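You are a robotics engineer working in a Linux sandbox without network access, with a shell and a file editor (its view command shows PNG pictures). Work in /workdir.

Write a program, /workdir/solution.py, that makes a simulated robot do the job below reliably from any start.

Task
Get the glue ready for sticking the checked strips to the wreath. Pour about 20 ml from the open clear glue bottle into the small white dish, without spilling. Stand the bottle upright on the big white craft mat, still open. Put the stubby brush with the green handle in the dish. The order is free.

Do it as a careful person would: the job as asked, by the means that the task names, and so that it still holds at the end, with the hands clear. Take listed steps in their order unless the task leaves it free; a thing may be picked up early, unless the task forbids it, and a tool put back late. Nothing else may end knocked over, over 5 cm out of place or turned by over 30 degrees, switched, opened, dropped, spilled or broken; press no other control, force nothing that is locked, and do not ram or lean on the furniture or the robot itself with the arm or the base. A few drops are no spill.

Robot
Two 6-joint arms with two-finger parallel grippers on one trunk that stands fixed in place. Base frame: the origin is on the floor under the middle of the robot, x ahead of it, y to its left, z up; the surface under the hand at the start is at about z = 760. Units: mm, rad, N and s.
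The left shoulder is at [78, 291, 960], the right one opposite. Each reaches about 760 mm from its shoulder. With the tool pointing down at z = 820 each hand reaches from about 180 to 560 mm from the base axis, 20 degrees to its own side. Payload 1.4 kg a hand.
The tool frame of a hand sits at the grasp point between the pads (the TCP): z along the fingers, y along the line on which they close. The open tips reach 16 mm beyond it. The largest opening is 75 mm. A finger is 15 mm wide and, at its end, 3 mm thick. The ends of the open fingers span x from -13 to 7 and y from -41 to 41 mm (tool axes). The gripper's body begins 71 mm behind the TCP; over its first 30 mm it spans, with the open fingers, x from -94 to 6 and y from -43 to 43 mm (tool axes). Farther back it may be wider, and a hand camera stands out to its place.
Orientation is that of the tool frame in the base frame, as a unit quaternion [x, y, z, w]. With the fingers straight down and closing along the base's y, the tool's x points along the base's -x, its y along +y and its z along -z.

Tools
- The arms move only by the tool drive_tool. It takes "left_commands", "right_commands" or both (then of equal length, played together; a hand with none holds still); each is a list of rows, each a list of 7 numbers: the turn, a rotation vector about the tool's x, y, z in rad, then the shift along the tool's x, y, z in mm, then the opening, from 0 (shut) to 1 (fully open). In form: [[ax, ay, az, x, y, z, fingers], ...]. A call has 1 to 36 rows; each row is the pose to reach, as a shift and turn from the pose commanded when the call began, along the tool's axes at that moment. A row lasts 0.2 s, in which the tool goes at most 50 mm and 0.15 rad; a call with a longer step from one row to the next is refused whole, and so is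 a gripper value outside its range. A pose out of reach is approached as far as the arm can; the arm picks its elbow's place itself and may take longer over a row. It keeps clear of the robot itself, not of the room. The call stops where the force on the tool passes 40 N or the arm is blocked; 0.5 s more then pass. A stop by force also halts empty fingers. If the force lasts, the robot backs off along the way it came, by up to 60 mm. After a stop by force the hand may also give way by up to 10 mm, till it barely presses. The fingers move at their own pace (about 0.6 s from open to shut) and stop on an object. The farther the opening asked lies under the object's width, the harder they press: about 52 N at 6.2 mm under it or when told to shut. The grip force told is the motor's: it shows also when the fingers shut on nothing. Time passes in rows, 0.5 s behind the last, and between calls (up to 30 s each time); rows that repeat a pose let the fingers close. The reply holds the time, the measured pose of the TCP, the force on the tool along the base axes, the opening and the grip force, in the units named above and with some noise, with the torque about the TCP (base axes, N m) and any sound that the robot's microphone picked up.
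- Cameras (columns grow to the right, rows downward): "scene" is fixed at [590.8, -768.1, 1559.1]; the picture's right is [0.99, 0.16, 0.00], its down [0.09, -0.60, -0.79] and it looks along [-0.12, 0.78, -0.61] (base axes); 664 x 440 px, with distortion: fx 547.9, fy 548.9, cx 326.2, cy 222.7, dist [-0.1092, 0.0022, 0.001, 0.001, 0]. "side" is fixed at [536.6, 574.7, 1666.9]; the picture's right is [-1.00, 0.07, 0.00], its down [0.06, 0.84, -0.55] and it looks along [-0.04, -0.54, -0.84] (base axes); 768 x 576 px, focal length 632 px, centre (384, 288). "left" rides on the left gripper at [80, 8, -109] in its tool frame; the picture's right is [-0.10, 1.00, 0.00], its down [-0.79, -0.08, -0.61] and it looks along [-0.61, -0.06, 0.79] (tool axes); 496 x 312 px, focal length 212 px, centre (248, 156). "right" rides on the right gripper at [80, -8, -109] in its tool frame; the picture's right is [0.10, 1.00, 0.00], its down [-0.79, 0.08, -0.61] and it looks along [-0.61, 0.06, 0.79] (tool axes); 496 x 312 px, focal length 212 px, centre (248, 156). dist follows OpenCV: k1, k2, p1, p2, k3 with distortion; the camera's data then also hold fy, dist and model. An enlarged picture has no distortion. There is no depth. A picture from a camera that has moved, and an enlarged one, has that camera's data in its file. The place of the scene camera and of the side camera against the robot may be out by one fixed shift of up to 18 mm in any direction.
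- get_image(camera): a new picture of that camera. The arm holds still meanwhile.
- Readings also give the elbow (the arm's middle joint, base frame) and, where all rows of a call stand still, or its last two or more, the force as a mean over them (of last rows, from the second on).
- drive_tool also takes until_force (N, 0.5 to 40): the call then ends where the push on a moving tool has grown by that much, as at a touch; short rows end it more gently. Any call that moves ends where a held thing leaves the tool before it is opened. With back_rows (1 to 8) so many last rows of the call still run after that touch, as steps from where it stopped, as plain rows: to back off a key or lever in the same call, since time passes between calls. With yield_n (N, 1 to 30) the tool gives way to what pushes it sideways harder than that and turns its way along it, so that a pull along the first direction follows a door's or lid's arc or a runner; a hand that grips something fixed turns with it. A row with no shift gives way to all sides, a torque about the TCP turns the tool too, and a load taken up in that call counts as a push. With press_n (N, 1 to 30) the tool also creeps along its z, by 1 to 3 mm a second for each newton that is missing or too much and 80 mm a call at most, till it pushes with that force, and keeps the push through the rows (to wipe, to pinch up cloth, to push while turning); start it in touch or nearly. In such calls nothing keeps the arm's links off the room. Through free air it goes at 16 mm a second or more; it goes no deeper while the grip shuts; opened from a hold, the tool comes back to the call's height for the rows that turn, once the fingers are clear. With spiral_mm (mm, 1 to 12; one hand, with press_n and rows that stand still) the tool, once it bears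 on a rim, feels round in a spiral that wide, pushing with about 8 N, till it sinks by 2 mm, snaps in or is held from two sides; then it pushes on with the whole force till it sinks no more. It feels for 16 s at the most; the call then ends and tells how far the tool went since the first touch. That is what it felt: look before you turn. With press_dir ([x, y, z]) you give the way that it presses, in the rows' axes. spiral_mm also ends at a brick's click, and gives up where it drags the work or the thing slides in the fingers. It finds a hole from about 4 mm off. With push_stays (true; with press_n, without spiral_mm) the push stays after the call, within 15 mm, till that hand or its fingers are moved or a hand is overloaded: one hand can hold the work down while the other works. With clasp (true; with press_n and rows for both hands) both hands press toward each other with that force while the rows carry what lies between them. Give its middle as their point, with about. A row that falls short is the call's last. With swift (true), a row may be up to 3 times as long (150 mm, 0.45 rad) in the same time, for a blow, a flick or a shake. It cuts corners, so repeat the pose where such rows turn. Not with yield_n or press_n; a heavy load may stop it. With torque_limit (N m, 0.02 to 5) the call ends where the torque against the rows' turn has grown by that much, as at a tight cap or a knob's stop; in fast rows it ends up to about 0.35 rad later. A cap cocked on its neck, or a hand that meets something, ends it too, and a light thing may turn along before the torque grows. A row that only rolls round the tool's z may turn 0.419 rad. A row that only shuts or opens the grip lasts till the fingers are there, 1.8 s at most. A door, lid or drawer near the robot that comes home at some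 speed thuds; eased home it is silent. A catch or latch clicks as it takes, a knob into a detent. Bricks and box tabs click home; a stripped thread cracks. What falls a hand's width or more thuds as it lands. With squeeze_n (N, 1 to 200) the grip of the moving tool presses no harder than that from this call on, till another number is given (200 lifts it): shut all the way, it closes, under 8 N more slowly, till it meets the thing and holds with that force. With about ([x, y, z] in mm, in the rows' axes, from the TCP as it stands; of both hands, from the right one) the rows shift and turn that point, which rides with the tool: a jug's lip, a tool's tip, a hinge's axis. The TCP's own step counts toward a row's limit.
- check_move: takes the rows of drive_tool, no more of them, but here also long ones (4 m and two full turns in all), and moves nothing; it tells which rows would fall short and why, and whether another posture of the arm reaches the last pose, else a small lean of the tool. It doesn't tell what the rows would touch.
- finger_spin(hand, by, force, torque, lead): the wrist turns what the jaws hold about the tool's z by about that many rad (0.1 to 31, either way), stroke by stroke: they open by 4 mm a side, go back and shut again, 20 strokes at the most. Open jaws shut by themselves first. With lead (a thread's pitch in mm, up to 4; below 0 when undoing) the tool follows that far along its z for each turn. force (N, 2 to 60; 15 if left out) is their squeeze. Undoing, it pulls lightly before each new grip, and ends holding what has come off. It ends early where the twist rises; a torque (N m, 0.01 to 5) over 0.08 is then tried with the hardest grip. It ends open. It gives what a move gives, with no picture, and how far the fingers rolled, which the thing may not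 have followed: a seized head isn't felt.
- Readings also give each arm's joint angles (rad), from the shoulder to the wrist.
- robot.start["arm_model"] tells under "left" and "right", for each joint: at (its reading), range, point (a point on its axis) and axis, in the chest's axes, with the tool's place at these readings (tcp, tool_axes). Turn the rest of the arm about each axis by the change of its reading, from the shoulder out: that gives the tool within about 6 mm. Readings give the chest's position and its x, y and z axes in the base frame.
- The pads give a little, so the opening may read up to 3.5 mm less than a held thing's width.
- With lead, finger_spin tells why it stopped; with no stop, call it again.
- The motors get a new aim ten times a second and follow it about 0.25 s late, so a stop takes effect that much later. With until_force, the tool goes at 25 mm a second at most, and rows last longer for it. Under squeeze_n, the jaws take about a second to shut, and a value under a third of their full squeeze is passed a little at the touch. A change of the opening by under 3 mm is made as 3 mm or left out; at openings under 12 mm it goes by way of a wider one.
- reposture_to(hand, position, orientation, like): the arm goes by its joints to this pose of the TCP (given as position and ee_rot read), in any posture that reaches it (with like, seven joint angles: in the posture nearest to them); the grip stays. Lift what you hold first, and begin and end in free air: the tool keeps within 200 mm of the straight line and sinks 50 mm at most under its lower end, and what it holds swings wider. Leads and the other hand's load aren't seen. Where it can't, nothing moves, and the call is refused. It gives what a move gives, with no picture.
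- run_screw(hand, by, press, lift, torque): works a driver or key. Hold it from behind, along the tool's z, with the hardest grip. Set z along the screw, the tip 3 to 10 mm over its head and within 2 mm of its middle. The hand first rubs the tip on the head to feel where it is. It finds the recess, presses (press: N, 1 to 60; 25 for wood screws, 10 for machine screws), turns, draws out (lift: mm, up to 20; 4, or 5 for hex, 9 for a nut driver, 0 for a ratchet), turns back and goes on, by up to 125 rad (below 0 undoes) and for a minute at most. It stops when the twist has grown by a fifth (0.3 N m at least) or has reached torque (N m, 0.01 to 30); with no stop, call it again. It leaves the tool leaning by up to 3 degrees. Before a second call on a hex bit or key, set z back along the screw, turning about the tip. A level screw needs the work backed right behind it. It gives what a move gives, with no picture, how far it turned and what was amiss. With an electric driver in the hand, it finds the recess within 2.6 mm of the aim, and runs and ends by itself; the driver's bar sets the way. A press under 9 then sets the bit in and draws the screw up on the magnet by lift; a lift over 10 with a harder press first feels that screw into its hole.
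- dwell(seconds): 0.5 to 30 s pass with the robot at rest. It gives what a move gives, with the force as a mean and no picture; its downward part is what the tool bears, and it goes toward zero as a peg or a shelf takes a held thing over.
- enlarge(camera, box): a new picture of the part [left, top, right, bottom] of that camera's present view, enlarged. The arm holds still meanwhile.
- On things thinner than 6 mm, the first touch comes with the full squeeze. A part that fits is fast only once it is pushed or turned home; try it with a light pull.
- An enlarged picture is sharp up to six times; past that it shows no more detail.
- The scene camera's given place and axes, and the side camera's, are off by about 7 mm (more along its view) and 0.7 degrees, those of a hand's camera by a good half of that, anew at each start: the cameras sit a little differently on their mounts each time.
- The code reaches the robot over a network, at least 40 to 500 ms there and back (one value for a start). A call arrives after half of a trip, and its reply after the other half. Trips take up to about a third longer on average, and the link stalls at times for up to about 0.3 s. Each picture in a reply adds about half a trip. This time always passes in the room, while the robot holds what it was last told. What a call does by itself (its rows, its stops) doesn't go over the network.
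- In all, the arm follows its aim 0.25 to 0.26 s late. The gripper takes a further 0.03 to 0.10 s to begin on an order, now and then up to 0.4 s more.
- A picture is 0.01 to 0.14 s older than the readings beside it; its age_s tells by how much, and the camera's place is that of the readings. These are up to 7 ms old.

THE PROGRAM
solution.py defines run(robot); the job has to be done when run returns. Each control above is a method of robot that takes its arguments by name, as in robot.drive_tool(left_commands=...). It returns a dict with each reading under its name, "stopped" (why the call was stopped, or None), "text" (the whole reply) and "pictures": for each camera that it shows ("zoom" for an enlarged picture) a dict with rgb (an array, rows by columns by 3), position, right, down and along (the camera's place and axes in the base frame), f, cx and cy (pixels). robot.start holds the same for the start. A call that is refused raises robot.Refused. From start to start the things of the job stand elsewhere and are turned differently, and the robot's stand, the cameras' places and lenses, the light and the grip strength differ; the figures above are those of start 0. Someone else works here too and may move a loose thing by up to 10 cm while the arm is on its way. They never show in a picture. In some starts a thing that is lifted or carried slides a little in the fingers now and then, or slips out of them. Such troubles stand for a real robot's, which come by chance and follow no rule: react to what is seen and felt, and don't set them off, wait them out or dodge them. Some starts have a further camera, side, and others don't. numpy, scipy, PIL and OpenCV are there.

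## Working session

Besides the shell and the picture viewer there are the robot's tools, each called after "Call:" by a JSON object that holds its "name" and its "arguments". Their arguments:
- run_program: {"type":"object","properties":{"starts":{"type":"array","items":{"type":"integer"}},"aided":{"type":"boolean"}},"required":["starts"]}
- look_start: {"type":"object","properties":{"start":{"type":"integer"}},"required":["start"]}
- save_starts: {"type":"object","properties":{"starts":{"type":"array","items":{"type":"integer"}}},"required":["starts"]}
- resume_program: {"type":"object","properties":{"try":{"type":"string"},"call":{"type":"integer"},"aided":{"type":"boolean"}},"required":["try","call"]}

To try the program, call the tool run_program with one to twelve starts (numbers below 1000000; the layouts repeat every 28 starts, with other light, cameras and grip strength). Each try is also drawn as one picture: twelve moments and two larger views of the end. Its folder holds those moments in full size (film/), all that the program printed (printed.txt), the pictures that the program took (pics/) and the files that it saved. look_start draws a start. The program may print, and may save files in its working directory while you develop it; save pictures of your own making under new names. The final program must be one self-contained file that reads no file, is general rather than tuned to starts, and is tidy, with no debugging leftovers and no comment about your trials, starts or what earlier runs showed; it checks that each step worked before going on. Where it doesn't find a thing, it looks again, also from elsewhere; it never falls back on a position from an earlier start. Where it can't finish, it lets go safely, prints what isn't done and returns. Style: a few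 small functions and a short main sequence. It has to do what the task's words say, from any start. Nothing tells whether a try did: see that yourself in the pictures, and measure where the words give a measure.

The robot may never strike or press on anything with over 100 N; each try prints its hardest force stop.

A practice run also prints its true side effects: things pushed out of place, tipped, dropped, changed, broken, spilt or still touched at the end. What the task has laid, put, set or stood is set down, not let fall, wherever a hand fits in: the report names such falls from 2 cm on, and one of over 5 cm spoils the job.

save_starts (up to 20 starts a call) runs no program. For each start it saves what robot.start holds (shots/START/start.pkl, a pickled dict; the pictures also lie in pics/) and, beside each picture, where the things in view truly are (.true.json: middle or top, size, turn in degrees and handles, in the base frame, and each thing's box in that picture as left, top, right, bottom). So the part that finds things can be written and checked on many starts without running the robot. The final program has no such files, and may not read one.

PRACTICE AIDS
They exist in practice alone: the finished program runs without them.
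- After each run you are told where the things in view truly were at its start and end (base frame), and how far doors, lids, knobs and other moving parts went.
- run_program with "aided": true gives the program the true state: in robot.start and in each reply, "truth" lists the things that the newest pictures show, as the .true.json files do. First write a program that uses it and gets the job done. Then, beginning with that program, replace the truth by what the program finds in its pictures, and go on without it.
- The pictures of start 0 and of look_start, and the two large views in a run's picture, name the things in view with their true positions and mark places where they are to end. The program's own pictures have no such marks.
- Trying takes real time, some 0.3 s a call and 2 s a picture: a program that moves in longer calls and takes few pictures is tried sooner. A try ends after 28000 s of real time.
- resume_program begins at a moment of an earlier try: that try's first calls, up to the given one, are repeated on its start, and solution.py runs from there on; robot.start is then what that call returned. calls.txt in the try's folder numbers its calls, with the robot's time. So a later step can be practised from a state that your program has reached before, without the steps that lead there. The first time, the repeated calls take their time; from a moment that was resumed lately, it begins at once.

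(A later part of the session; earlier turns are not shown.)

```bash
cd /workdir && ls && wc -l src/*.py dev.py sol.py && cat src/a_geometry.py
```

```text
arm.py
dbg.py
dev.py
dv.py
e1.py
e2.py
ed.py
exp1.py
exp2.py
exp3.py
exp4.py
feat0.py
geo.py
grip_view.py
kin0.py
lg.sh
lib1.py
mk.sh
ov.py
pics
pnp.py
prof.py
runs
see.py
sheet.py
shots
sol.py
solution.py
src
src_v1
start0
survey.py
survey2.py
t1.py
t2.py
t3.py
t4.py
t5.py
t6.py
t7.py
t8.py
t9.py
tk.py
truth.py
u1.py
u2.py
u3.py
u4.py
v
w1.py
w10.py
w11.py
w12.py
w2.py
w3.py
w4.py
w5.py
w6.py
w7.py
w8.py
w9.py
  131 src/a_geometry.py
  219 src/b_vision.py
  267 src/c_arm.py
  269 src/d_steps.py
   45 src/e_main.py
   74 dev.py
  931 sol.py
 1936 total
"""Pours 20 ml of glue into the dish, stands the bottle on the mat and puts the brush in the dish.

Lengths are in mm. A pose is a 4 x 4 frame, and a hold is the tool's frame within a thing's frame.
"""
import cv2
import numpy as np
from numpy.linalg import inv, norm
from scipy import ndimage, optimize
from scipy.spatial.transform import Rotation

X, Y, Z = np.eye(3)
TABLE = 760.
PORTION = 20.
BOTTLE_RADIUS, BOTTLE_HEIGHT, PURPLE_BAND = 22.5, 116., 66.
DISH_RADIUS, DISH_HEIGHT = 37.3, 28.5
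MAT_SIZE = np.array([638., 429.])
CLUTTER_HEIGHT, CAP_HEIGHT = 28., 38.

SHOULDERS = {'left': np.array([60., 300, 960]), 'right': np.array([60., -300, 960])}
UPPER_ARM, FOREARM, WRIST, ELBOW_OFFSET = 264., 252.2, 74., .2402
JOINT_RANGE = np.array([[-2.5, -1.536, .035, -1.536, -1.536, -2.059], [2.5, 2.059, 3.054, 1.536, 1.536, 2.059]])
CROSSBAR_MIDDLE, CROSSBAR_HALF = np.array([50., 0, 827]), np.array([120., 438, 33])
WIDE_OPEN, SAG = 75., 6.


class Trouble(Exception):
    """A step did not work."""


# ---------------------------------------------------------------- frames and kinematics

def at(position):
    """Frames that only shift."""
    frame = np.tile(np.eye(4), np.shape(position)[:-1] + (1, 1))
    frame[..., :3, 3] = position
    return frame


def turn(axis, degrees):
    """Frames that only turn."""
    frame = np.tile(np.eye(4), (np.size(degrees), 1, 1))
    frame[:, :3, :3] = Rotation.from_rotvec(np.outer(np.radians(degrees), axis)).as_matrix()
    return frame.reshape(np.shape(degrees) + (4, 4))


def origin(frame):
    return frame[..., :3, 3]


def carry(frame, points):
    """Points of a frame in the coordinates that the frame is given in."""
    return points @ np.swapaxes(frame[..., :3, :3], -1, -2) + origin(frame)[..., None, :]


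def lifted(poses, *heights):
    """Each of the poses at each of the heights above it."""
    return at(np.outer(heights, Z)) @ poses[..., None, :, :]


def bearing(angle):
    return np.stack([np.cos(angle), np.sin(angle), np.zeros_like(angle)], -1)


def mesh(*axes):
    """Every combination of the values, one to a row."""
    return np.stack(np.meshgrid(*axes, indexing='ij'), -1).reshape(-1, len(axes))


def inverse(side, tool):
    """Joint angles for tool poses, and the play left to the limits (mm of reach, 0.01 rad of a joint)."""
    x, y, z = (tool[..., :3, k] for k in range(3))
    hand = origin(tool) - 166.3 * z - 44 * x - SHOULDERS[side]
    yaw = np.arctan2(hand[..., 1], hand[..., 0])
    out = bearing(yaw)
    swing = np.arcsin(np.clip(z[..., 1] * out[..., 0] - z[..., 0] * out[..., 1], -1, 1))
    dip = (np.arctan2(-z[..., 2], (z * out).sum(-1)) + 2) % (2 * np.pi) - 2
    ahead = norm(hand[..., :2], axis=-1) - 20 - WRIST * np.cos(dip)
    above = hand[..., 2] + WRIST * np.sin(dip)
    span = np.hypot(ahead, above)
    bend = np.arccos(np.clip((span ** 2 - UPPER_ARM ** 2 - FOREARM ** 2) / (2 * UPPER_ARM * FOREARM), -1, 1))
    lift = np.arctan2(ahead, above) - np.arctan2(FOREARM * np.sin(bend), UPPER_ARM + FOREARM * np.cos(bend))
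    under = -np.sin(dip)[..., None] * out - np.cos(dip)[..., None] * Z
    roll = np.arctan2(-(y * under).sum(-1), (x * under).sum(-1))
    elbow = bend + ELBOW_OFFSET
    joints = np.stack([yaw, lift, elbow, dip + np.pi / 2 - lift - elbow, swing, roll], -1)
    play = 100 * np.minimum(joints - JOINT_RANGE[0], JOINT_RANGE[1] - joints).min(-1)
    return joints, np.minimum(play, UPPER_ARM + FOREARM - span)


def forward(side, joints):
    """Tool poses for joint angles, and the middles of six balls round the elbow, forearm and wrist."""
    yaw, lift, bend, flex, swing, roll = np.moveaxis(joints, -1, 0)
    out = bearing(yaw)

    def link(lean):
        return np.sin(lean)[..., None] * out + np.cos(lean)[..., None] * Z

    elbow = SHOULDERS[side] + 20 * out + UPPER_ARM * link(lift)
    wrist = elbow + FOREARM * link(lift + bend - ELBOW_OFFSET)
    lean = lift + bend + flex
    hand = wrist + WRIST * link(lean)
    tool = (at(hand) @ turn(Z, np.degrees(yaw)) @ turn(Y, np.degrees(lean)) @ turn(X, -np.degrees(swing))
            @ turn(Z, np.degrees(roll)) @ at([44, 0, 166.3]))
    forearm = [wrist + share * (elbow - wrist) for share in (0, .3, .65, 1)]
    return tool, np.stack([hand, hand + 58 * link(lean - np.pi / 2), *forearm], -2)


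def hand_balls(opening):
    """Rows of x, y, z and radius that fill the hand, the four at the fingertips first."""
    finger = np.array([[-3, 3, 10, 7], [-5, 8, -12, 13], [-8, 13, -45, 17], [-35, 10, -40, 16],
                       [-65, 9, -52, 13], [-90, 9, -52, 12]]) + [0, opening / 2, 0, 0]
    half = np.vstack([finger, [[-15, 26, -80, 22], [-72, 26, -80, 22]]])
    middle = [[-44, 0, -115, 34], [25, 0, -113, 12], [55, 0, -113, 12], [88, 0, -118, 24]]
    return np.vstack([np.hstack([half, half * [1, -1, 1, 1]]).reshape(-1, 4), middle])


def between(start, goal):
    """Close-set poses along the straight way."""
    share = np.linspace(0, 1, 200)
    twist = Rotation.from_matrix(start[:3, :3].T @ goal[:3, :3]).as_rotvec()
    return at(share[:, None] * (origin(goal) - origin(start))) @ start @ turn(twist, np.degrees(share))


def paced(path, stride):
    """Thins close-set poses to steps of at most this many mm, with a radian counting as 350."""
    steps = inv(path[:-1]) @ path[1:]
    length = np.cumsum(np.maximum(norm(origin(steps), axis=1), 350 * Rotation.from_matrix(steps[:, :3, :3]).magnitude()))
    marks = np.linspace(0, length[-1], int(length[-1] / stride) + 2)[1:]
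    return path[1:][np.searchsorted(length, marks - 1e-9)]
```

```bash
cd /workdir && cat src/b_vision.py
```

```text
# ---------------------------------------------------------------- pictures

CELL = 2.
GROUND = mesh(np.arange(-100, 1100, CELL), np.arange(-1000, 1000, CELL), [TABLE]).reshape(600, 1000, 3)


def blur(image, sigma):
    return cv2.GaussianBlur(image, (0, 0), sigma)


def project(picture, points):
    """Column and row of points in a picture."""
    rays = points - picture['position']
    depth = np.maximum(rays @ picture['along'], 1)
    x, y = rays @ picture['right'] / depth, rays @ picture['down'] / depth
    k1, k2 = picture.get('dist', (0, 0))[:2]
    square = np.minimum(x * x + y * y, 2)
    bulge = 1 + k1 * square + k2 * square ** 2
    return np.stack([picture['cx'] - .5 + picture['f'] * x * bulge,
                     picture['cy'] - .5 + picture.get('fy', picture['f']) * y * bulge], -1)


def sample(image, pixels):
    """The image's values at pixels given as column and row; not a number outside it."""
    count = pixels.size // 2
    block = np.resize(pixels.astype(np.float32), (count // 1024 + 1, 1024, 2))
    values = cv2.remap(image, block, None, cv2.INTER_LINEAR, borderValue=(np.nan,) * 4)
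    return values.reshape(-1, *image.shape[2:])[:count].reshape(pixels.shape[:-1] + image.shape[2:])


def shades(picture, sigma=.7):
    """Lightness, greenness and warmth as logarithms, so that light and colour cast only add a constant."""
    red, green, blue = np.moveaxis(np.log(blur(picture['rgb'].astype(np.float32), sigma) + 12), -1, 0)
    return np.dstack([(red + green + blue) / 3, green - (red + blue) / 2, red - blue])


def edges(picture, sigma):
    """Edge directions as doubled angles, faint edges counting nearly as much as strong ones; and purple lines."""
    light, green, _ = cv2.split(shades(picture, max(.6, sigma / 2)))
    slopes = [cv2.Sobel(layer, cv2.CV_32F, 1, 0) + 1j * cv2.Sobel(layer, cv2.CV_32F, 0, 1)
              for layer in (light / 8, blur(green, sigma) * 3 / 8)]
    doubled, energy = sum(s * s for s in slopes), sum(np.abs(s) ** 2 for s in slopes)
    scale = np.sqrt(blur(energy, sigma) * blur(energy, 3 * sigma)) + (.012 / max(1, sigma / 1.2)) ** 2
    purple = blur(np.clip((blur(green, 3 * sigma) - green) * 12, -.5, 1), sigma)
    return np.dstack([blur(doubled.real, sigma) / scale, blur(doubled.imag, sigma) / scale, purple])


def arc(radius, height, span, count):
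    """Radius, height and angle from the viewer of points on a level arc, as the outlines give them."""
    return radius, height, np.radians(span) * (2 * np.arange(count) + 1 - count) / count


def dish_outline(away, above):
    return [arc(DISH_RADIUS, DISH_HEIGHT, 180, 36)]


def bottle_outline(away, above):
    """Shoulder, sides, label, foot and mouth, seen from so far away and above; from overhead, shoulder and mouth."""
    if np.median(away / above) < .25 and above.min() > 0:
        return [arc(BOTTLE_RADIUS, 82, 180, 20), arc(BOTTLE_RADIUS, 67, 180, 12), arc(10.2, BOTTLE_HEIGHT, 180, 28)]
    behind = np.radians(np.linspace(100, 260, 17))
    lean, leans = np.arctan2(21 - away * np.cos(behind), above - 90), [.22, .26, .32, .7, .8]
    shoulder = np.interp(lean, leans, [22.5, 19.6, 18.6, 18, 12]), np.interp(lean, leans, [82, 94, 97, 98, 104.5]), behind
    graze = np.arccos(BOTTLE_RADIUS / np.maximum(away, 23))
    sides = BOTTLE_RADIUS, np.repeat(np.linspace(8, 80, 7), 2), graze * np.tile([-1, 1], 7)
    return [shoulder, sides, arc(22.6, PURPLE_BAND, 80, 14), arc(21.5, 1.5, 70, 6), arc(10.2, BOTTLE_HEIGHT, 180, 10)]


def likeness(picture, field, outline, frames):
    """How well a round thing's outline lies on the picture's edges, for each of its frames."""
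    eye = np.einsum('nji,nj->ni', frames[:, :3, :3], picture['position'] - origin(frames))
    away = norm(eye[:, :2], axis=1, keepdims=True)
    radius, height, angle = np.concatenate([np.broadcast_arrays(*part, away)[:3] for part in outline(away, eye[:, 2:])], -1)
    angle = angle + np.arctan2(eye[:, 1:2], eye[:, :1])
    pixels, further = (project(picture, carry(frames, radius[..., None] * bearing(angle + step) + height[..., None] * Z))
                       for step in (0, .002))
    along = np.exp(2j * np.angle((further - pixels) @ [1, 1j]))
    match = (sample(field, pixels) * np.stack([-along.real, -along.imag, 2 * (height == PURPLE_BAND)], -1)).sum(-1)
    return np.nansum(match, 1) / np.maximum(np.isfinite(match).sum(1), .6 * match.shape[1])


def locate(picture, outline, guess, reach, lean=0.):
    """The best frame of a round thing within reach (x, y, z) and lean (degrees) of the guess, and its likeness."""
    middle = at(np.concatenate([np.ravel(part[1]) for part in outline(*np.full((2, 1, 1), 200.))]).mean() * Z)
    scale = picture['f'] / norm(origin(guess @ middle) - picture['position'])
    limits, random = np.r_[reach, lean, lean] + 1e-9, np.random.default_rng(0)

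    def frames(steps):
        frame = at(steps[:, :3])
        frame[:, :3, :3] = Rotation.from_rotvec(np.c_[steps[:, 3:], 0 * steps[:, 0]], degrees=True).as_matrix()
        return guess @ middle @ frame @ inv(middle)

    def scores(steps, field):
        parts = np.array_split(steps.reshape(-1, 5), steps.size // 20000 + 1)
        fits = np.concatenate([likeness(picture, field, outline, frames(part)) for part in parts])
        return fits.reshape(steps.shape[:-1]) - (steps / limits) ** 2 @ [0, 0, .15, .05, .05]

    pitch = 4 if max(reach) > 30 else 2
    axes = [step * np.arange(-(half // step), half // step + 1) for half, step in zip(reach, (pitch, pitch, 4))]
    steps = mesh(*axes, [0.], [0.])
    coarse = scores(steps, edges(picture, max(1, .4 * pitch * scale))).reshape([len(axis) for axis in axes])
    best = steps[np.argsort(-np.where(coarse == ndimage.maximum_filter(coarse, 3), coarse, coarse - .1), None)[:24]]
    for width, count in (1.1, 24), (.7, 8), (.45, 3):
        field = edges(picture, max(1, width * scale))
        for _ in range(6):
            tries = best[:count, None] + random.normal(size=(1000 // count, 5)) * 3 * width * random.random((1000 // count, 1)) ** 2
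            tries = np.clip(np.hstack([best[:count, None], tries]), -limits, limits)
            fits = scores(tries, field)
            best = tries[np.arange(count), fits.argmax(1)][np.argsort(-fits.max(1))]
    return frames(best)[0], fits.max()


def top_view(picture, height):
    """The shades over GROUND at this height above it: zero for bare table, and -2 out of sight."""
    view = sample(shades(picture), project(picture, GROUND + height * Z))
    light, green = view[..., 0], ndimage.uniform_filter(np.nan_to_num(view[..., 1]), 7)
    near = (np.abs(GROUND[..., :2] - [450, 0]) < [250, 450]).all(-1) & np.isfinite(light)
    near = near if near.any() else np.isfinite(light)
    lit = near & (light > np.percentile(light[near], 90) - .6)
    bare = lit & (green < np.percentile(green[lit], 40))
    return cv2.split(np.nan_to_num(view - np.median(view[bare], axis=0), nan=-2))


def look_up(chart, points):
    """The values of a chart over GROUND under the points."""
    cells = np.clip((points[..., :2] - GROUND[0, 0, :2]) / CELL + .5, 0, np.array(chart.shape) - 1).astype(int)
    return chart[cells[..., 0], cells[..., 1]]


def distance_from(mask):
    return CELL * np.minimum(cv2.distanceTransform((~mask).astype(np.uint8), cv2.DIST_L2, 5), 500)


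def find_clutter(picture):
    """Where anything but smooth table or mat is seen, or nothing at all."""
    light, green, warm = top_view(picture, 2)
    rough = blur(np.abs(light - blur(light, 3)), 3)
    plain = (light > -1) & (np.abs(blur(green, 2)) < .09) & (np.abs(blur(warm, 2)) < .16)
    return ~plain | (rough > .012 + 2 * np.median(rough[plain]))


def find_caps(picture):
    """Where small white things stand on the table."""
    light, green, warm = top_view(picture, 10)
    white = blur(np.where(light > -.7, np.clip(green, -.01, .045), np.float32(.045)), 2.5)
    ring = np.abs(np.hypot(*np.ogrid[-16:17, -16:17]) - 15) < .5
    around = (cv2.dilate(white, ring.astype(np.uint8)) + 2 * cv2.filter2D(white, -1, ring / ring.sum())) / 3
    return (white - around > .02) & (blur(light, 2) > -.5) & (blur(np.abs(warm), 2) < .12)


def find_mat(picture):
    """The mat's frame, with x along its length, and how well a pale oblong of its size fits there."""
    light, green, warm = top_view(picture, 2)
    green = blur(green, 2)
    plain = (light > -.6) & (np.abs(warm) < .25) & (np.abs(green) < .09)
    pale = np.where(plain, np.clip((green - .022) / .012, -1, 1), np.float32(0))[::2, ::2]
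    ahead = np.float32((norm(GROUND[..., :2], axis=-1) < 900) & (GROUND[..., 0] > 400))[::2, ::2]
    size = (MAT_SIZE / 4).astype(int)
    best = 0, None
    for angle in range(0, 180, 2):
        warp = cv2.getRotationMatrix2D((250, 150), angle, 1) + [[0, 0, 0], [0, 0, 100]]
        turned = cv2.warpAffine(pale, warp, (500, 500))
        inner, whole, outer = (cv2.boxFilter(turned, -1, (size + rim).tolist(), normalize=False) for rim in (-16, 0, 16))
        fits = whole + 3 * (2 * whole - inner - outer)
        _, fit, _, cell = cv2.minMaxLoc(fits * cv2.warpAffine(ahead, warp, (500, 500)))
        column, row = (cv2.invertAffineTransform(warp) @ [*cell, 1]).round().astype(int)
        if fit > best[0]:
            best = fit, at(GROUND[2 * row, 2 * column]) @ turn(Z, 90 - angle)
    return best[1], best[0] / size.prod()


def brush_colours(picture, height):
    """Where the teal of the brush's handle is seen, and where the straw of its bristles."""
    _, green, warm = top_view(picture, height)
    return (green > .13) & (warm < -.8 * green) & (warm > -2.4 * green), (warm > .06) & (warm + green > .19) & (warm < 3.5 * green)


def find_brush(picture, height=0.):
    """The brush's frame (under its handle, x toward the bristles) and how well its colours fit there."""
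    teal, straw = brush_colours(picture, height + 7)
    blobs, straw = ndimage.label(teal)[0], GROUND[straw]
    best = None, 0
    for blob in np.flatnonzero(np.abs(np.bincount(blobs.ravel()) * CELL ** 2 - 1300) < 900):
        handle = GROUND[blobs == blob].mean(0)
        near = straw[np.abs(norm(straw - handle, axis=1) - 41) < 18] - handle
        gaps = norm(near - 39 * bearing(np.radians(np.arange(0, 360, 5)))[:, None], axis=-1)
        votes = ((gaps < 15).sum(1) - ((gaps > 24) & (gaps < 34)).sum(1) / 2) * CELL ** 2 / 700
        if votes.max() > best[1]:
            x, y, _ = near[gaps[votes.argmax()] < 24].mean(0)
            best = at(handle + height * Z) @ turn(Z, np.degrees(np.arctan2(y, x))), votes.max()
    return best


def find_bottle(picture):
    return locate(picture, bottle_outline, at([450, 0, TABLE]), (380, 600, 0))


def find_dish(picture):
    return locate(picture, dish_outline, at([450, 0, TABLE]), (380, 600, 0))


FINDERS = {'bottle': (find_bottle, .5), 'dish': (find_dish, .8), 'mat': (find_mat, .5), 'brush': (find_brush, .4)}


def gauge(picture, dish):
    """How much whiter the dish's floor is than its wall, and the ml it holds if glue covers that floor."""
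    way = np.arange(-20, 22, .25)
    depth = np.maximum(way, 0)
    radius = 23 + np.minimum(way, 0) + .52 * depth
    sight = origin(dish) - picture['position']
    spokes = bearing(np.arctan2(sight[1], sight[0]) + np.radians(np.arange(-80, 81, 2)))[:, None]
    points = carry(dish, radius[:, None] * spokes + (4.5 + depth[:, None]) * Z)
    white = sample(shades(picture), project(picture, points)) @ [1, 0, -3]
    steps = np.nan_to_num(white[:, :-12] - white[:, 12:])
    shore = np.median(way[6 + steps.argmax(1)][np.isfinite(white[:, -1])])
    volumes = np.cumsum(np.pi * radius ** 2 * np.gradient(depth)) / 1000
    return np.nanmean(white[:, way < -2]) - np.nanmedian(white[:, way > 17]), np.interp(shore, way, volumes)
```

```bash
cd /workdir && cat src/c_arm.py
```

```text
# ---------------------------------------------------------------- the arms and what they have seen

GRIP_WIDTHS = {'bottle': (34, 50), 'brush': (8, 36)}
THING_BALLS = {'bottle': np.array([[0, 0, 20, 23], [0, 0, 50, 23], [0, 0, 80, 22], [0, 0, 106, 12]]),
               'brush': np.array([[-8, 0, 7, 14], [18, 0, 7, 14], [42, 0, 7, 14]]),
               'dish': np.c_[DISH_RADIUS * bearing(np.arange(12) * np.pi / 6) + DISH_HEIGHT * Z, np.ones(12)]}


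def loaded_hand(name, hold):
    thing = THING_BALLS[name]
    return np.vstack([hand_balls(GRIP_WIDTHS[name][1] - 5), np.c_[carry(inv(hold), thing[:, :3]), thing[:, 3]]])


def liking(ease):
    """More ease is better, but ever less so."""
    return np.minimum(ease, 25 * np.tanh(ease / 25))


class Arm:
    """One arm: its measured pose, the pose it was last told, what it holds, and the poses it could not reach."""

    def __init__(self, robot, side):
        self.robot, self.side = robot, side
        self.opening, self.held, self.hold, self.taken_at, self.balks = WIDE_OPEN, None, None, None, []
        self.read(robot.start)
        self.aim, picture = self.pose, robot.start['pictures'][side]
        self.camera = {**picture, 'position': origin(inv(self.pose) @ at(picture['position'])),
                       **{axis: picture[axis] @ self.pose[:3, :3] for axis in ('right', 'down', 'along')}}

    def read(self, reply):
        self.pose = at(reply[f'{self.side}_position'])
        self.pose[:3, :3] = Rotation.from_quat(reply[f'{self.side}_ee_rot']).as_matrix()
        self.width = reply[f'{self.side}_gripper_width']

    def here(self):
        """The measured place with the told axes; starting every move from it takes out the sag."""
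        return at(origin(self.pose) - origin(self.aim)) @ self.aim

    def play(self, poses, **options):
        """Drives through the poses in one call, and tells whether the last was reached."""
        steps = inv(self.here()) @ poses
        rows = np.c_[Rotation.from_matrix(steps[:, :3, :3]).as_rotvec(), origin(steps), [self.opening / WIDE_OPEN] * len(steps)]
        reply = self.robot.drive_tool(**{f'{self.side}_commands': rows.tolist()}, **options)
        self.read(reply)
        miss, limited = inv(poses[-1]) @ self.pose, 'out of reach' in reply['text']
        astray = Rotation.from_matrix(miss[:3, :3]).magnitude() > np.radians(4) and not limited
        self.aim = self.pose if 'until_force' not in options and (reply['stopped'] or astray) else poses[-1]
        if self.held and self.width < GRIP_WIDTHS[self.held][0]:
            name, self.held = self.held, None
            raise Trouble(f'the {name} left the fingers')
        arrived = not reply['stopped'] and norm(origin(miss)) < (16 if limited else 50)
        if limited and not arrived and not reply['stopped']:
            self.balks.append(poses[-1])
        return arrived

    def follow(self, path, stride):
        poses = paced(path, stride)
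        for part in np.array_split(poses, len(poses) // 25 + 1):
            if not self.play(part):
                raise Trouble(f'the {self.side} arm was held up')

    def glide(self, goal, stride=15):
        self.follow(between(self.here(), goal), stride)

    def settle(self, goal, tolerance, stride=10):
        """Goes straight to the goal and nudges the tool till the readings agree."""
        for _ in range(4):
            self.glide(goal, stride)
            if norm(origin(self.pose) - origin(goal)) < tolerance:
                return

    def rise(self, height):
        """Lifts a lower tool straight up to this height over the table, as far as the arm can."""
        lack = TABLE + height - origin(self.pose)[2]
        if lack > 20:
            self.play(paced(between(self.here(), at(lack * Z) @ self.here()), 12))

    def touch_down(self, depth):
        """Lowers the tool, by this depth at most, till it bears on something twice at the same height."""
        start, sunk, force = self.here(), -np.inf, 6
        while (origin(start) - origin(self.pose))[2] > sunk + 2.5:
            sunk = (origin(start) - origin(self.pose))[2]
            if sunk > depth:
                raise Trouble('nothing was felt under the hand')
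            self.play(paced(between(self.here(), at(-max(depth, sunk + 45) * Z) @ start), 4), until_force=force)
            force = 9

    def open(self, opening=WIDE_OPEN):
        self.opening, self.held = opening, None
        self.play(self.here()[None])

    def grip(self, name, hold):
        self.opening = 0
        self.play(self.here()[None], squeeze_n=25)
        narrowest, widest = GRIP_WIDTHS[name]
        if not narrowest < self.width < widest:
            raise Trouble(f'the fingers missed the {name}')
        self.held, self.hold, self.taken_at = name, hold, self.here()

    def look(self):
        return self.robot.get_image(camera=self.side)['pictures'][self.side]

    def body(self):
        """Balls that fill the hand and what it holds."""
        return loaded_hand(self.held, self.hold) if self.held else hand_balls(self.opening)


class Bench:
    """The robot and its chart of the table. The hands find the charted things shifted by the offset."""

    def __init__(self, robot):
        self.robot = robot
        self.arms = [Arm(robot, side) for side in SHOULDERS]
        self.things, self.obstacles, self.offset = {}, {}, np.zeros(3)
        self.poured, self.dry_floor, self.lookout, self.thorough = 0., None, None, False

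    def place(self, name):
        return at(self.offset) @ self.things[name]

    def ease(self, arm, tools, body, floor=-50):
        """The mm that each tool pose leaves to the joints' limits, the robot, the table and what is on it."""
        joints, play = inverse(arm.side, tools)
        for balk in arm.balks:
            play = np.minimum(play, norm((tools - balk) @ [0, 0, 100, 1], axis=-1) - 30)
        within = play > 0
        if not within.any():
            return play - 20
        centres = np.hstack([carry(tools[within], body[:, :3]), forward(arm.side, joints[within])[1]])
        radii = np.r_[body[:, 3], 34, 40, 42, 34, 34, 45]
        fingertips, forearm = np.arange(len(radii)) < 4, np.arange(len(radii)) >= len(radii) - 3
        outside = np.abs(centres - CROSSBAR_MIDDLE) - CROSSBAR_HALF
        charted = centres - self.offset
        height = charted[..., 2] - TABLE
        gaps = [norm(np.maximum(outside, 0), axis=-1), height - floor, height + 50 * fingertips]
        gaps += [norm((centres - shoulder)[..., :2], axis=-1) - 50 + 500 * forearm for shoulder in SHOULDERS.values()]
        for name, (distance, top) in self.obstacles.items():
            above = height - top + 70 * fingertips * (name == 'clutter')
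            gaps.append(np.hypot(look_up(distance, charted), np.maximum(above, 0)))
        gaps = np.vstack([(np.array(gaps) - radii).min(-1), 1.5 * play[within]])
        play = play - 20
        play[within] = -4 * np.logaddexp.reduce(-gaps / 4)
        return play

    def view(self, arm, name, tools):
        """The share of the thing that the hand camera would see from each tool pose."""
        marks, body = carry(inv(tools) @ self.place(name), THING_BALLS[name][:, :3]), arm.body()
        middle = np.array([arm.camera['cx'], arm.camera['cy']])
        seen = (np.abs(project(arm.camera, marks) - middle) < middle - 16).all(-1)
        for share in np.linspace(.3, 1, 20):
            points = arm.camera['position'] + share * (marks - arm.camera['position'])
            seen &= (norm(points[..., None, :] - body[:, :3], axis=-1) > body[:, 3]).all(-1)
            seen &= (np.abs(carry(tools, points) - CROSSBAR_MIDDLE) > CROSSBAR_HALF).any(-1)
        return seen.mean(-1)

    def viewpoint(self, arm, name, near):
        """The tool pose round about this one that shows the thing best."""
        shifts = mesh(np.arange(-60, 61, 15), np.arange(-60, 61, 15), [0, 20])
        tools = at(shifts) @ near
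        safety = 3 * np.minimum(self.ease(arm, tools, arm.body()), 10)
        return tools[(80 * self.view(arm, name, tools) + safety - norm(shifts, axis=1) / 3).argmax()]

    def travel(self, arm, goal):
        """Takes the tool to the goal by the joints, bending the way round whatever is near."""
        share = np.linspace(0, 1, 241)[:, None, None]
        bulges = np.random.default_rng(0).normal(size=(500, 6)) * np.linspace(0, .7, 500)[:, None]
        start, end = inverse(arm.side, arm.here())[0], inverse(arm.side, goal)[0]
        ways = start + share * (end - start) + 4 * share * (1 - share) * bulges
        tools = forward(arm.side, ways[::10])[0]
        ease = self.ease(arm, tools, arm.body(), CAP_HEIGHT if arm.held else BOTTLE_HEIGHT)
        if arm.held == 'bottle':
            ease = np.minimum(ease, 3 * (58 - np.degrees(np.arccos(np.clip((tools @ inv(arm.hold))[..., 2, 2], -1, 1)))))
        slack = 100 * share[::10, 0]
        lack = (np.minimum(np.minimum(ease[0] + slack, ease[-1] + slack[::-1]), 30) - ease).max(0)
        best = (lack + 8 * norm(bulges, axis=1)).argmin()
        if lack[best] > 25:
            raise Trouble(f'the {arm.side} arm has no clear way')
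        arm.follow(forward(arm.side, ways[:, best])[0], 25 if arm.held else 36)

    def park(self, arm):
        """Swings an empty arm up and back beside its shoulder, out of the cameras' sight."""
        rest = forward(arm.side, np.array([1.9 * np.sign(SHOULDERS[arm.side][1]), -.2, 2, 1.15, 0, 0]))[0]
        if not arm.held and norm(origin(arm.pose) - origin(rest)) > 40:
            arm.rise(180)
            self.travel(arm, rest)

    def fixed_views(self):
        for arm in self.arms:
            self.park(arm)
        for camera in sorted({'scene', 'side'} & set(self.robot.start['pictures'])):
            yield self.robot.get_image(camera=camera)['pictures'][camera]

    def hand_views(self):
        for arm in self.arms:
            outward = np.sign(SHOULDERS[arm.side][1])
            for yaw in [] if arm.held else [.9, .2, -.5]:
                self.travel(arm, forward(arm.side, np.array([outward * yaw, .15, 1.35, 1.4, 0, 0]))[0])
                yield arm.look()
            self.park(arm)

    def survey(self, *names):
        """Finds the things and charts the table, with the hand cameras too if the fixed ones aren't sure."""
        pictures, frames, sureness = [], [], []
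        for views in self.fixed_views, self.hand_views:
            for picture in views():
                found = [FINDERS[name][0](picture) for name in names]
                pictures.append(picture)
                frames.append([frame for frame, _ in found])
                sureness.append([score / FINDERS[name][1] for name, (_, score) in zip(names, found)])
                if min(sureness[-1]) > 1.25 and not self.thorough:
                    break
            missing = [name for name, sure in zip(names, np.max(sureness, 0)) if sure < 1]
            if not missing and not self.thorough:
                break
        for arm in self.arms:
            self.park(arm)
        if missing:
            raise Trouble(f'the {missing[0]} was not found')
        main = np.min(sureness, 1).argmax()
        self.things = {name: frames[main if sureness[main][k] >= 1 else np.argmax(sureness, 0)[k]][k] for k, name in enumerate(names)}
        self.offset = SAG * Z
        self.obstacles = {'clutter': (distance_from(find_clutter(pictures[main])), CLUTTER_HEIGHT)}
        self.chart_caps(pictures[main])

    def chart_caps(self, picture):
        caps = find_caps(picture)
        for name, middle, radius in ('bottle', 0, 25), ('dish', 0, 45), ('brush', 18, 38):
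            if name in self.things:
                caps &= norm(GROUND - origin(self.things[name] @ at(middle * X)), axis=-1) > radius
        known = self.obstacles.get('caps', (np.inf,))[0]
        self.obstacles['caps'] = np.minimum(known, distance_from(caps) - 5), CAP_HEIGHT

    def sight(self, arm, name, reach):
        """Finds a thing again with the hand camera; gives the picture and the thing's frame in it."""
        picture, expected = arm.look(), self.place(name)
        if name == 'brush':
            frame, score = find_brush(picture, self.offset[2])
        else:
            frame, score = locate(picture, bottle_outline if name == 'bottle' else dish_outline, expected, (reach, reach, 24), 7)
        least, anchor = {'bottle': (.55, PURPLE_BAND), 'dish': (.65, DISH_HEIGHT), 'brush': (.2, 0)}[name]
        if score < least or norm(origin(frame) - origin(expected)) > 1.5 * reach:
            raise Trouble(f'the {name} is not where it was seen')
        self.offset = self.offset + origin(frame @ at(anchor * Z)) - origin(expected @ at(anchor * Z))
        if name == 'bottle':
            self.offset[2] = np.clip(self.offset[2], SAG - 10, SAG + 16)
        if name == 'brush':
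            self.things[name] = at(-self.offset) @ frame
        if not arm.held and reach > 40:
            self.chart_caps({**picture, 'position': picture['position'] - self.offset})
        return picture, frame

    def hover(self, arm, name, ways, body, cost=0):
        """Of the ways (option, stage, pose in the thing's frame) takes the easiest to its first stage, and looks."""
        choice = None
        for _ in range(4):
            tools = self.place(name) @ ways
            ease = self.ease(arm, tools, body).min(1)
            merit = liking(ease) + 10 * self.view(arm, name, tools[:, 0]) - cost
            if choice is not None and (ease[choice] > 12 or merit[choice] > merit.max() - 3):
                break
            choice = merit.argmax()
            if ease[choice] < -12:
                raise Trouble(f'the {name} is out of reach')
            self.travel(arm, self.viewpoint(arm, name, tools[choice, 0]))
            self.sight(arm, name, 52)
        return choice
```

```bash
cd /workdir && cat src/d_steps.py src/e_main.py
```

```text
# ---------------------------------------------------------------- the bottle

HEADINGS = np.arange(0, 360, 7.5)
POURING_HOLDS = [(at(66 * Z) @ turn(Y, 90 + pitch) @ turn(Z, 180), abs(pitch - 48) / 6) for pitch in (42, 46, 50, 54, 58)]
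REACHING_HOLDS = [(at(height * Z) @ turn(Y, 90 + pitch), 2) for pitch, height in ((20, 78), (26, 76), (33, 72), (42, 68))]
POURS = mesh(HEADINGS, [-40, -20, 0, 20, 40], [0, 10])
POUR_COSTS = np.abs(POURS[:, 1]) / 12 + POURS[:, 2] / 2
ENTRY_TILT, REST_TILT, FIRST_TILT, STEEPEST = 40, 66, 76, 112
ML_PER_DEGREE = 4.3


def standing_ways(hold):
    """For each heading the tool hovering, before, on and lifting a standing bottle."""
    before = hold @ at(-65 * Z)
    camera_above = hold[2, 0] > 0
    hovering = at(75 * Z) @ before if camera_above else at(70 * Z) @ hold @ at(-130 * Z) @ turn(Y, 14)
    return turn(Z, HEADINGS)[:, None] @ np.array([hovering, before, hold, at(60 * Z) @ hold])


def pouring(pours, tilts):
    """The bottle in the dish's frame, mouth over the dish, for each pour (heading, skew, shortfall) and tilt."""
    heading, skew, shortfall = pours.T[..., None]
    tilts = np.asarray(tilts, float)
    sin, cos = np.sin(np.radians(tilts)), np.cos(np.radians(tilts))
    height = np.maximum(68 + 37 * np.maximum(cos, 0), np.interp(tilts, [40, 60], [68, 34]) + BOTTLE_RADIUS * sin + BOTTLE_HEIGHT * cos)
    mouth = (np.interp(tilts, [40, 66, 76], [0, 8, 4]) - shortfall)[..., None] * X + height[:, None] * Z
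    return turn(Z, heading) @ at(mouth) @ turn(Y, tilts) @ turn(Z, -skew) @ at(-BOTTLE_HEIGHT * Z)


def pouring_ways(hold):
    return pouring(POURS, [ENTRY_TILT, 60, 80, 98]) @ hold


def free_spots(bench, on_mat):
    """Bare places on the chart to stand the bottle, on the mat or else near the dish, and the mm to spare at each."""
    spots = (GROUND[::7, ::7] if on_mat else GROUND[::14, ::14]).reshape(-1, 3)
    room = np.minimum(look_up(bench.obstacles['clutter'][0], spots) + 8, look_up(bench.obstacles['caps'][0], spots))
    inside = (MAT_SIZE / 2 - np.abs(carry(inv(bench.things['mat']), spots)[:, :2])).min(1)
    from_dish = norm(spots - origin(bench.things['dish']), axis=1)
    room = np.min([room, from_dish - 45, inside if on_mat else np.minimum(np.abs(inside), 350 - from_dish)], 0)
    return at(spots[room > 42]), (room[room > 42] - 38) * .7


def standing_ease(bench, arm, hold, spots):
    """The ease for each spot and heading."""
    return bench.ease(arm, at(bench.offset) @ spots[:, None, None] @ standing_ways(hold), hand_balls(WIDE_OPEN)).min(2)


def best_spots(bench, arm, hold, spots, room):
    return liking(np.minimum(standing_ease(bench, arm, hold, spots).max(1), room))


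def plan_bottle(bench, pour):
    """Chooses arm and hold; with them a spot to move the bottle to first, if the job can't be done from where it is."""
    bottle, mat = bench.things['bottle'][None], free_spots(bench, True)
    options = [(arm, hold, cost) for arm in bench.arms for hold, cost in POURING_HOLDS + REACHING_HOLDS]
    costs = np.array([cost for _, _, cost in options])
    taking = np.array([best_spots(bench, arm, hold, bottle, 99)[0] for arm, hold, _ in options])
    finishing = np.full(len(options), -99.)
    for k, (arm, hold, _) in enumerate(options):
        if hold[2, 0] > 0 or not pour:
            finishing[k] = best_spots(bench, arm, hold, *mat).max(initial=-99)
        if hold[2, 0] > 0 and pour:
            ease = bench.ease(arm, bench.place('dish') @ pouring_ways(hold), loaded_hand('bottle', hold)).min(1)
            finishing[k] = min(finishing[k], (liking(ease) - POUR_COSTS).max() + 5)
    direct = np.minimum(taking, finishing) - costs
    if direct.max() < 8:
        spots, room = free_spots(bench, False)
        standing = np.array([best_spots(bench, arm, hold, spots, room) for arm, hold, _ in options])
        onward = (np.minimum(standing, finishing[:, None]) - costs[:, None]).max(0)
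        moving = np.minimum(np.minimum(standing, onward), taking[:, None]) + (standing + onward) / 10 - 3
        if moving.max(initial=-99) > direct.max() + 4:
            k, spot = np.unravel_index(moving.argmax(), moving.shape)
            return *options[k][:2], spots[[spot]]
    return *options[direct.argmax()][:2], None


def check_hold(arm, picture, least=0):
    """Corrects the hold if the picture shows the bottle's mouth aside by more than the least, and tells whether it did."""
    expected = arm.pose @ inv(arm.hold)
    frame, score = locate(picture, bottle_outline, expected, (12, 8, 24), 7)
    slid = score > .6 and norm(origin(inv(expected) @ frame @ at(BOTTLE_HEIGHT * Z))[:2]) > least
    if slid:
        arm.hold = inv(frame) @ arm.pose
    return slid


def take_bottle(bench, arm, hold):
    ways = standing_ways(hold)
    _, before, grasp, _ = ways[bench.hover(arm, 'bottle', ways, hand_balls(WIDE_OPEN))]
    for height in 40, 0:
        arm.glide(at(height * Z) @ bench.place('bottle') @ before)
        bench.sight(arm, 'bottle', 24)
    arm.glide(bench.place('bottle') @ before)
    arm.settle(bench.place('bottle') @ grasp, 4)
    arm.grip('bottle', hold)
    check_hold(arm, arm.look())
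    arm.glide(at(65 * Z) @ arm.here(), 8)


def set_bottle_down(bench, arm, spots, room):
    """Stands the bottle on the easiest of the spots, and sees it upright there before leaving."""
    ease, room = liking(standing_ease(bench, arm, arm.hold, spots)), liking(room)[:, None]
    if ease.max(initial=-99) < -12:
        raise Trouble('no place for the bottle is within reach')
    spot, heading = np.unravel_index((np.minimum(ease, room) + (ease + room) / 4).argmax(), ease.shape)
    bench.things['bottle'] = spots[spot]
    bench.travel(arm, bench.place('bottle') @ standing_ways(arm.hold)[heading, 3])
    check_hold(arm, arm.look(), 3)
    hovering, before, grasp, _ = bench.place('bottle') @ standing_ways(arm.hold)[heading]
    arm.glide(at(30 * Z) @ grasp, 8)
    arm.touch_down(70)
    arm.open()
    landing = at(origin(arm.pose) - origin(grasp))
    bench.offset = bench.offset + origin(landing)
    arm.glide(landing @ before, 8)
    arm.glide(landing @ hovering)
    bench.sight(arm, 'bottle', 24)


def fetch_bottle(bench, pour):
    """Finds the bottle, moves it within reach if need be, and takes it; gives the arm that holds it."""
    for _ in range(3):
        bench.survey('bottle', 'dish', 'mat')
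        arm, hold, spot = plan_bottle(bench, pour)
        take_bottle(bench, arm, hold)
        if spot is None:
            return arm
        set_bottle_down(bench, arm, spot, np.zeros(1))
    raise Trouble('the bottle could not be brought within reach')


def tip_bottle(bench, arm, pour, tilts):
    return (bench.place('dish') @ pouring(pour[None], tilts) @ arm.hold)[0]


def measure_glue(bench, picture, dish):
    """The ml in the dish: by how much of its floor is white at first, and then by the level."""
    whiteness, volume = gauge(picture, dish)
    if bench.dry_floor is None:
        bench.dry_floor = whiteness
    wet = np.clip((whiteness - bench.dry_floor - .04) / .35, 0, 1)
    return max(volume, 4 * wet) if wet > .3 or bench.poured > 4 else 4 * wet


def further_tilt(gain, lacking):
    """Degrees to add for the next dip. A dip gives about a 36th of the square of the ml that lie above the lip."""
    wanted = min(lacking, 1 + lacking / 2.5, 5)
    return (gain + min(6 * (np.sqrt(wanted) - np.sqrt(gain)), .75 * lacking)) / ML_PER_DEGREE


def pour_glue(bench):
    """Tips the bottle over the dish in short dips, and measures the glue in the dish after each."""
    arm = fetch_bottle(bench, True)
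    pour = POURS[bench.hover(arm, 'dish', pouring_ways(arm.hold), arm.body(), POUR_COSTS)]
    arm.glide(tip_bottle(bench, arm, pour, [ENTRY_TILT])[0])
    arm.follow(tip_bottle(bench, arm, pour, np.linspace(ENTRY_TILT, REST_TILT, 99)), 18)
    picture, dish = bench.sight(arm, 'dish', 24)
    check_hold(arm, picture)
    tilt, bench.poured = FIRST_TILT, measure_glue(bench, picture, dish)
    while bench.poured < PORTION - 1.3 and tilt < STEEPEST:
        dip = np.r_[np.linspace(REST_TILT, tilt, 9)[1:], [tilt] * 15, np.linspace(tilt, REST_TILT - 4, 9)[1:], REST_TILT]
        if not arm.play(tip_bottle(bench, arm, pour, dip)):
            raise Trouble('the pour was held up')
        picture, dish = bench.sight(arm, 'dish', 24)
        gain = max(measure_glue(bench, picture, dish) - bench.poured, 0)
        bench.poured += gain
        tilt += further_tilt(gain, max(PORTION - bench.poured, 0)) - 3 * check_hold(arm, picture, 3)
    arm.follow(tip_bottle(bench, arm, pour, np.linspace(REST_TILT, ENTRY_TILT, 99)), 18)
    if bench.poured < PORTION - 3:
        raise Trouble(f'only {bench.poured:.0f} ml came out')


def bottle_is_on_mat(bench):
    bench.survey('bottle', 'dish', 'mat')
    foot = origin(inv(bench.things['mat']) @ bench.things['bottle'])
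    return (MAT_SIZE / 2 - np.abs(foot[:2])).min() > BOTTLE_RADIUS + 4


def stand_bottle(bench):
    """Stands the bottle on the mat, and checks from outside that all of its foot is on it."""
    arm = next((arm for arm in bench.arms if arm.held == 'bottle'), None)
    if arm or not bottle_is_on_mat(bench):
        set_bottle_down(bench, arm or fetch_bottle(bench, False), *free_spots(bench, True))
        if not bottle_is_on_mat(bench):
            raise Trouble('the bottle is not on the mat')


# ---------------------------------------------------------------- the brush

BRUSH_OPENING = 50.
PINCHES = mesh([-20, 0, 20], [-14, -7, 0, 7, 14], [55, 70, 85, 100, 115], [0, 180])
BRUSH_HOLDS = (at([-4.5, 0, 8]) @ turn(Z, PINCHES[:, 0]) @ turn(X, PINCHES[:, 1]) @ turn(Y, 90 + PINCHES[:, 2])
               @ turn(Z, PINCHES[:, 3]) @ at([2, 0, -10]))
BRUSH_COSTS = np.abs(PINCHES[:, :3] - [0, 0, 85]) @ [.3, .6, .08]
BRUSH_WAYS = lifted(BRUSH_HOLDS, 135, 45, 0)
BRUSH_IN_DISH = turn(Z, HEADINGS) @ at([17, 0, 6]) @ turn(Y, 34) @ at(-52 * X)


def aligned(hold):
    """The hold once the shutting fingers have turned the brush square to them."""
    return turn(Z, np.degrees(np.arctan(hold[0, 1] / hold[1, 1]))) @ hold


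def plan_brush(bench, arm):
    """How good this arm's best hold on the brush is, and what each hold costs by the time it is in the dish."""
    laying = [bench.ease(arm, bench.place('dish') @ lifted(BRUSH_IN_DISH @ aligned(hold), 70, 0), hand_balls(40)).min(1).max()
              for hold in BRUSH_HOLDS]
    costs = BRUSH_COSTS + np.maximum(8 - np.array(laying), 0)
    taking = bench.ease(arm, bench.place('brush') @ BRUSH_WAYS, hand_balls(BRUSH_OPENING)).min(1)
    return (liking(taking) - costs).max(), arm, costs


def take_brush(bench):
    """Finds the brush, feels for the table on both sides of its handle, and lifts it; gives the arm that holds it."""
    bench.survey('brush', 'dish', 'bottle')
    for name, radius, top in ('bottle', BOTTLE_RADIUS + 10, BOTTLE_HEIGHT), ('dish', DISH_RADIUS, DISH_HEIGHT):
        bench.obstacles[name] = norm(GROUND - origin(bench.things[name]), axis=-1) - radius, top
    _, arm, costs = max((plan_brush(bench, arm) for arm in bench.arms), key=lambda plan: plan[0])
    arm.opening = BRUSH_OPENING
    hold = BRUSH_HOLDS[bench.hover(arm, 'brush', BRUSH_WAYS, arm.body(), costs)]
    arm.glide(at(45 * Z) @ bench.place('brush') @ hold)
    bench.sight(arm, 'brush', 24)
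    arm.settle(at(28 * Z) @ bench.place('brush') @ hold, 2.5)
    arm.touch_down(65)
    height = (origin(arm.pose) - origin(bench.place('brush') @ hold))[2]
    bench.offset[2] += height + 2 - BRUSH_OPENING / 2 * abs(hold[2, 1])
    arm.glide(at(3 * Z) @ arm.here())
    bench.sight(arm, 'brush', 16)
    arm.settle(at((origin(arm.pose) - origin(bench.place('brush') @ hold)) * Z) @ bench.place('brush') @ hold, 4)
    arm.grip('brush', aligned(hold))
    arm.glide(at(65 * Z) @ arm.here(), 8)
    return arm


def lay_brush(bench, arm):
    """Lays the brush in the dish, bristles in the glue and handle on the rim."""
    ways = lifted(BRUSH_IN_DISH @ arm.hold, 70, 0)
    _, lying = ways[bench.hover(arm, 'dish', ways, hand_balls(40))]
    arm.glide(bench.viewpoint(arm, 'dish', at(40 * Z) @ bench.place('dish') @ lying))
    bench.sight(arm, 'dish', 24)
    bench.lookout = arm, at(100 * Z) @ bench.place('dish') @ lying
    arm.settle(at(36 * Z) @ bench.place('dish') @ lying, 4)
    arm.glide(at(14 * Z) @ bench.place('dish') @ lying, 6)
    arm.settle(at(3 * Z) @ bench.place('dish') @ lying, 3, 4)
    arm.open(BRUSH_OPENING)
    arm.glide(at(45 * Z) @ arm.here(), 6)
    arm.rise(160)


def brush_is_in_dish(bench):
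    """Whether the handle shows within the dish's rim, seen from above."""
    arm, above = bench.lookout
    bench.travel(arm, bench.viewpoint(arm, 'dish', above))
    picture, dish = arm.look(), bench.place('dish')
    frame, score = locate(picture, dish_outline, dish, (40, 40, 8), 4)
    rim = origin((frame if score > .7 else dish) @ at(DISH_HEIGHT * Z))
    teal = GROUND[brush_colours(picture, rim[2] - TABLE)[0]]
    return (norm((teal - rim)[:, :2], axis=1) < DISH_RADIUS - 4).sum() * CELL ** 2 > 120


def put_brush(bench):
    if not (bench.lookout and brush_is_in_dish(bench)):
        bench.lookout = None
        lay_brush(bench, take_brush(bench))
        if not brush_is_in_dish(bench):
            raise Trouble('the brush is not in the dish')


# ---------------------------------------------------------------- the job

def put_back(bench, arm):
    """Brings a tipped bottle back up, and sets what the arm holds down where it was taken from."""
    if arm.held == 'bottle':
        axis = (arm.pose @ inv(arm.hold))[:3, 2]
        upright = turn(np.cross(axis, Z), max(np.degrees(np.arccos(min(axis[2], 1))) - ENTRY_TILT, 0))
        arm.play(paced(between(arm.here(), at(origin(arm.pose) + 40 * Z) @ upright @ at(-origin(arm.pose)) @ arm.here()), 20))
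    arm.rise(130)
    bench.travel(arm, at(65 * Z) @ arm.taken_at)
    arm.glide(at(25 * Z) @ arm.taken_at, 8)
    arm.touch_down(60)


def clear_hands(bench):
    """Leaves both hands empty, open and parked."""
    for arm in bench.arms:
        if arm.held:
            put_back(bench, arm)
        if not arm.opening:
            arm.open(BRUSH_OPENING if arm.width < GRIP_WIDTHS['bottle'][0] else WIDE_OPEN)
        bench.park(arm)
        arm.opening = WIDE_OPEN


def attempt(bench, step):
    """Tries a step till it works, five times at most, clearing the hands after each mishap."""
    for count in range(5):
        bench.thorough = count > 2
        try:
            step(bench)
            return True
        except (Trouble, bench.robot.Refused) as trouble:
            print(f'{step.__name__}: {trouble}')
            if step is not clear_hands:
                attempt(bench, clear_hands)
    return False


def run(robot):
    bench = Bench(robot)
    for step in pour_glue, stand_bottle, put_brush, clear_hands:
        if not attempt(bench, step):
            print('Not done:', step.__name__.replace('_', ' '))
    print(f'The dish holds about {bench.poured:.1f} ml of glue.')
```

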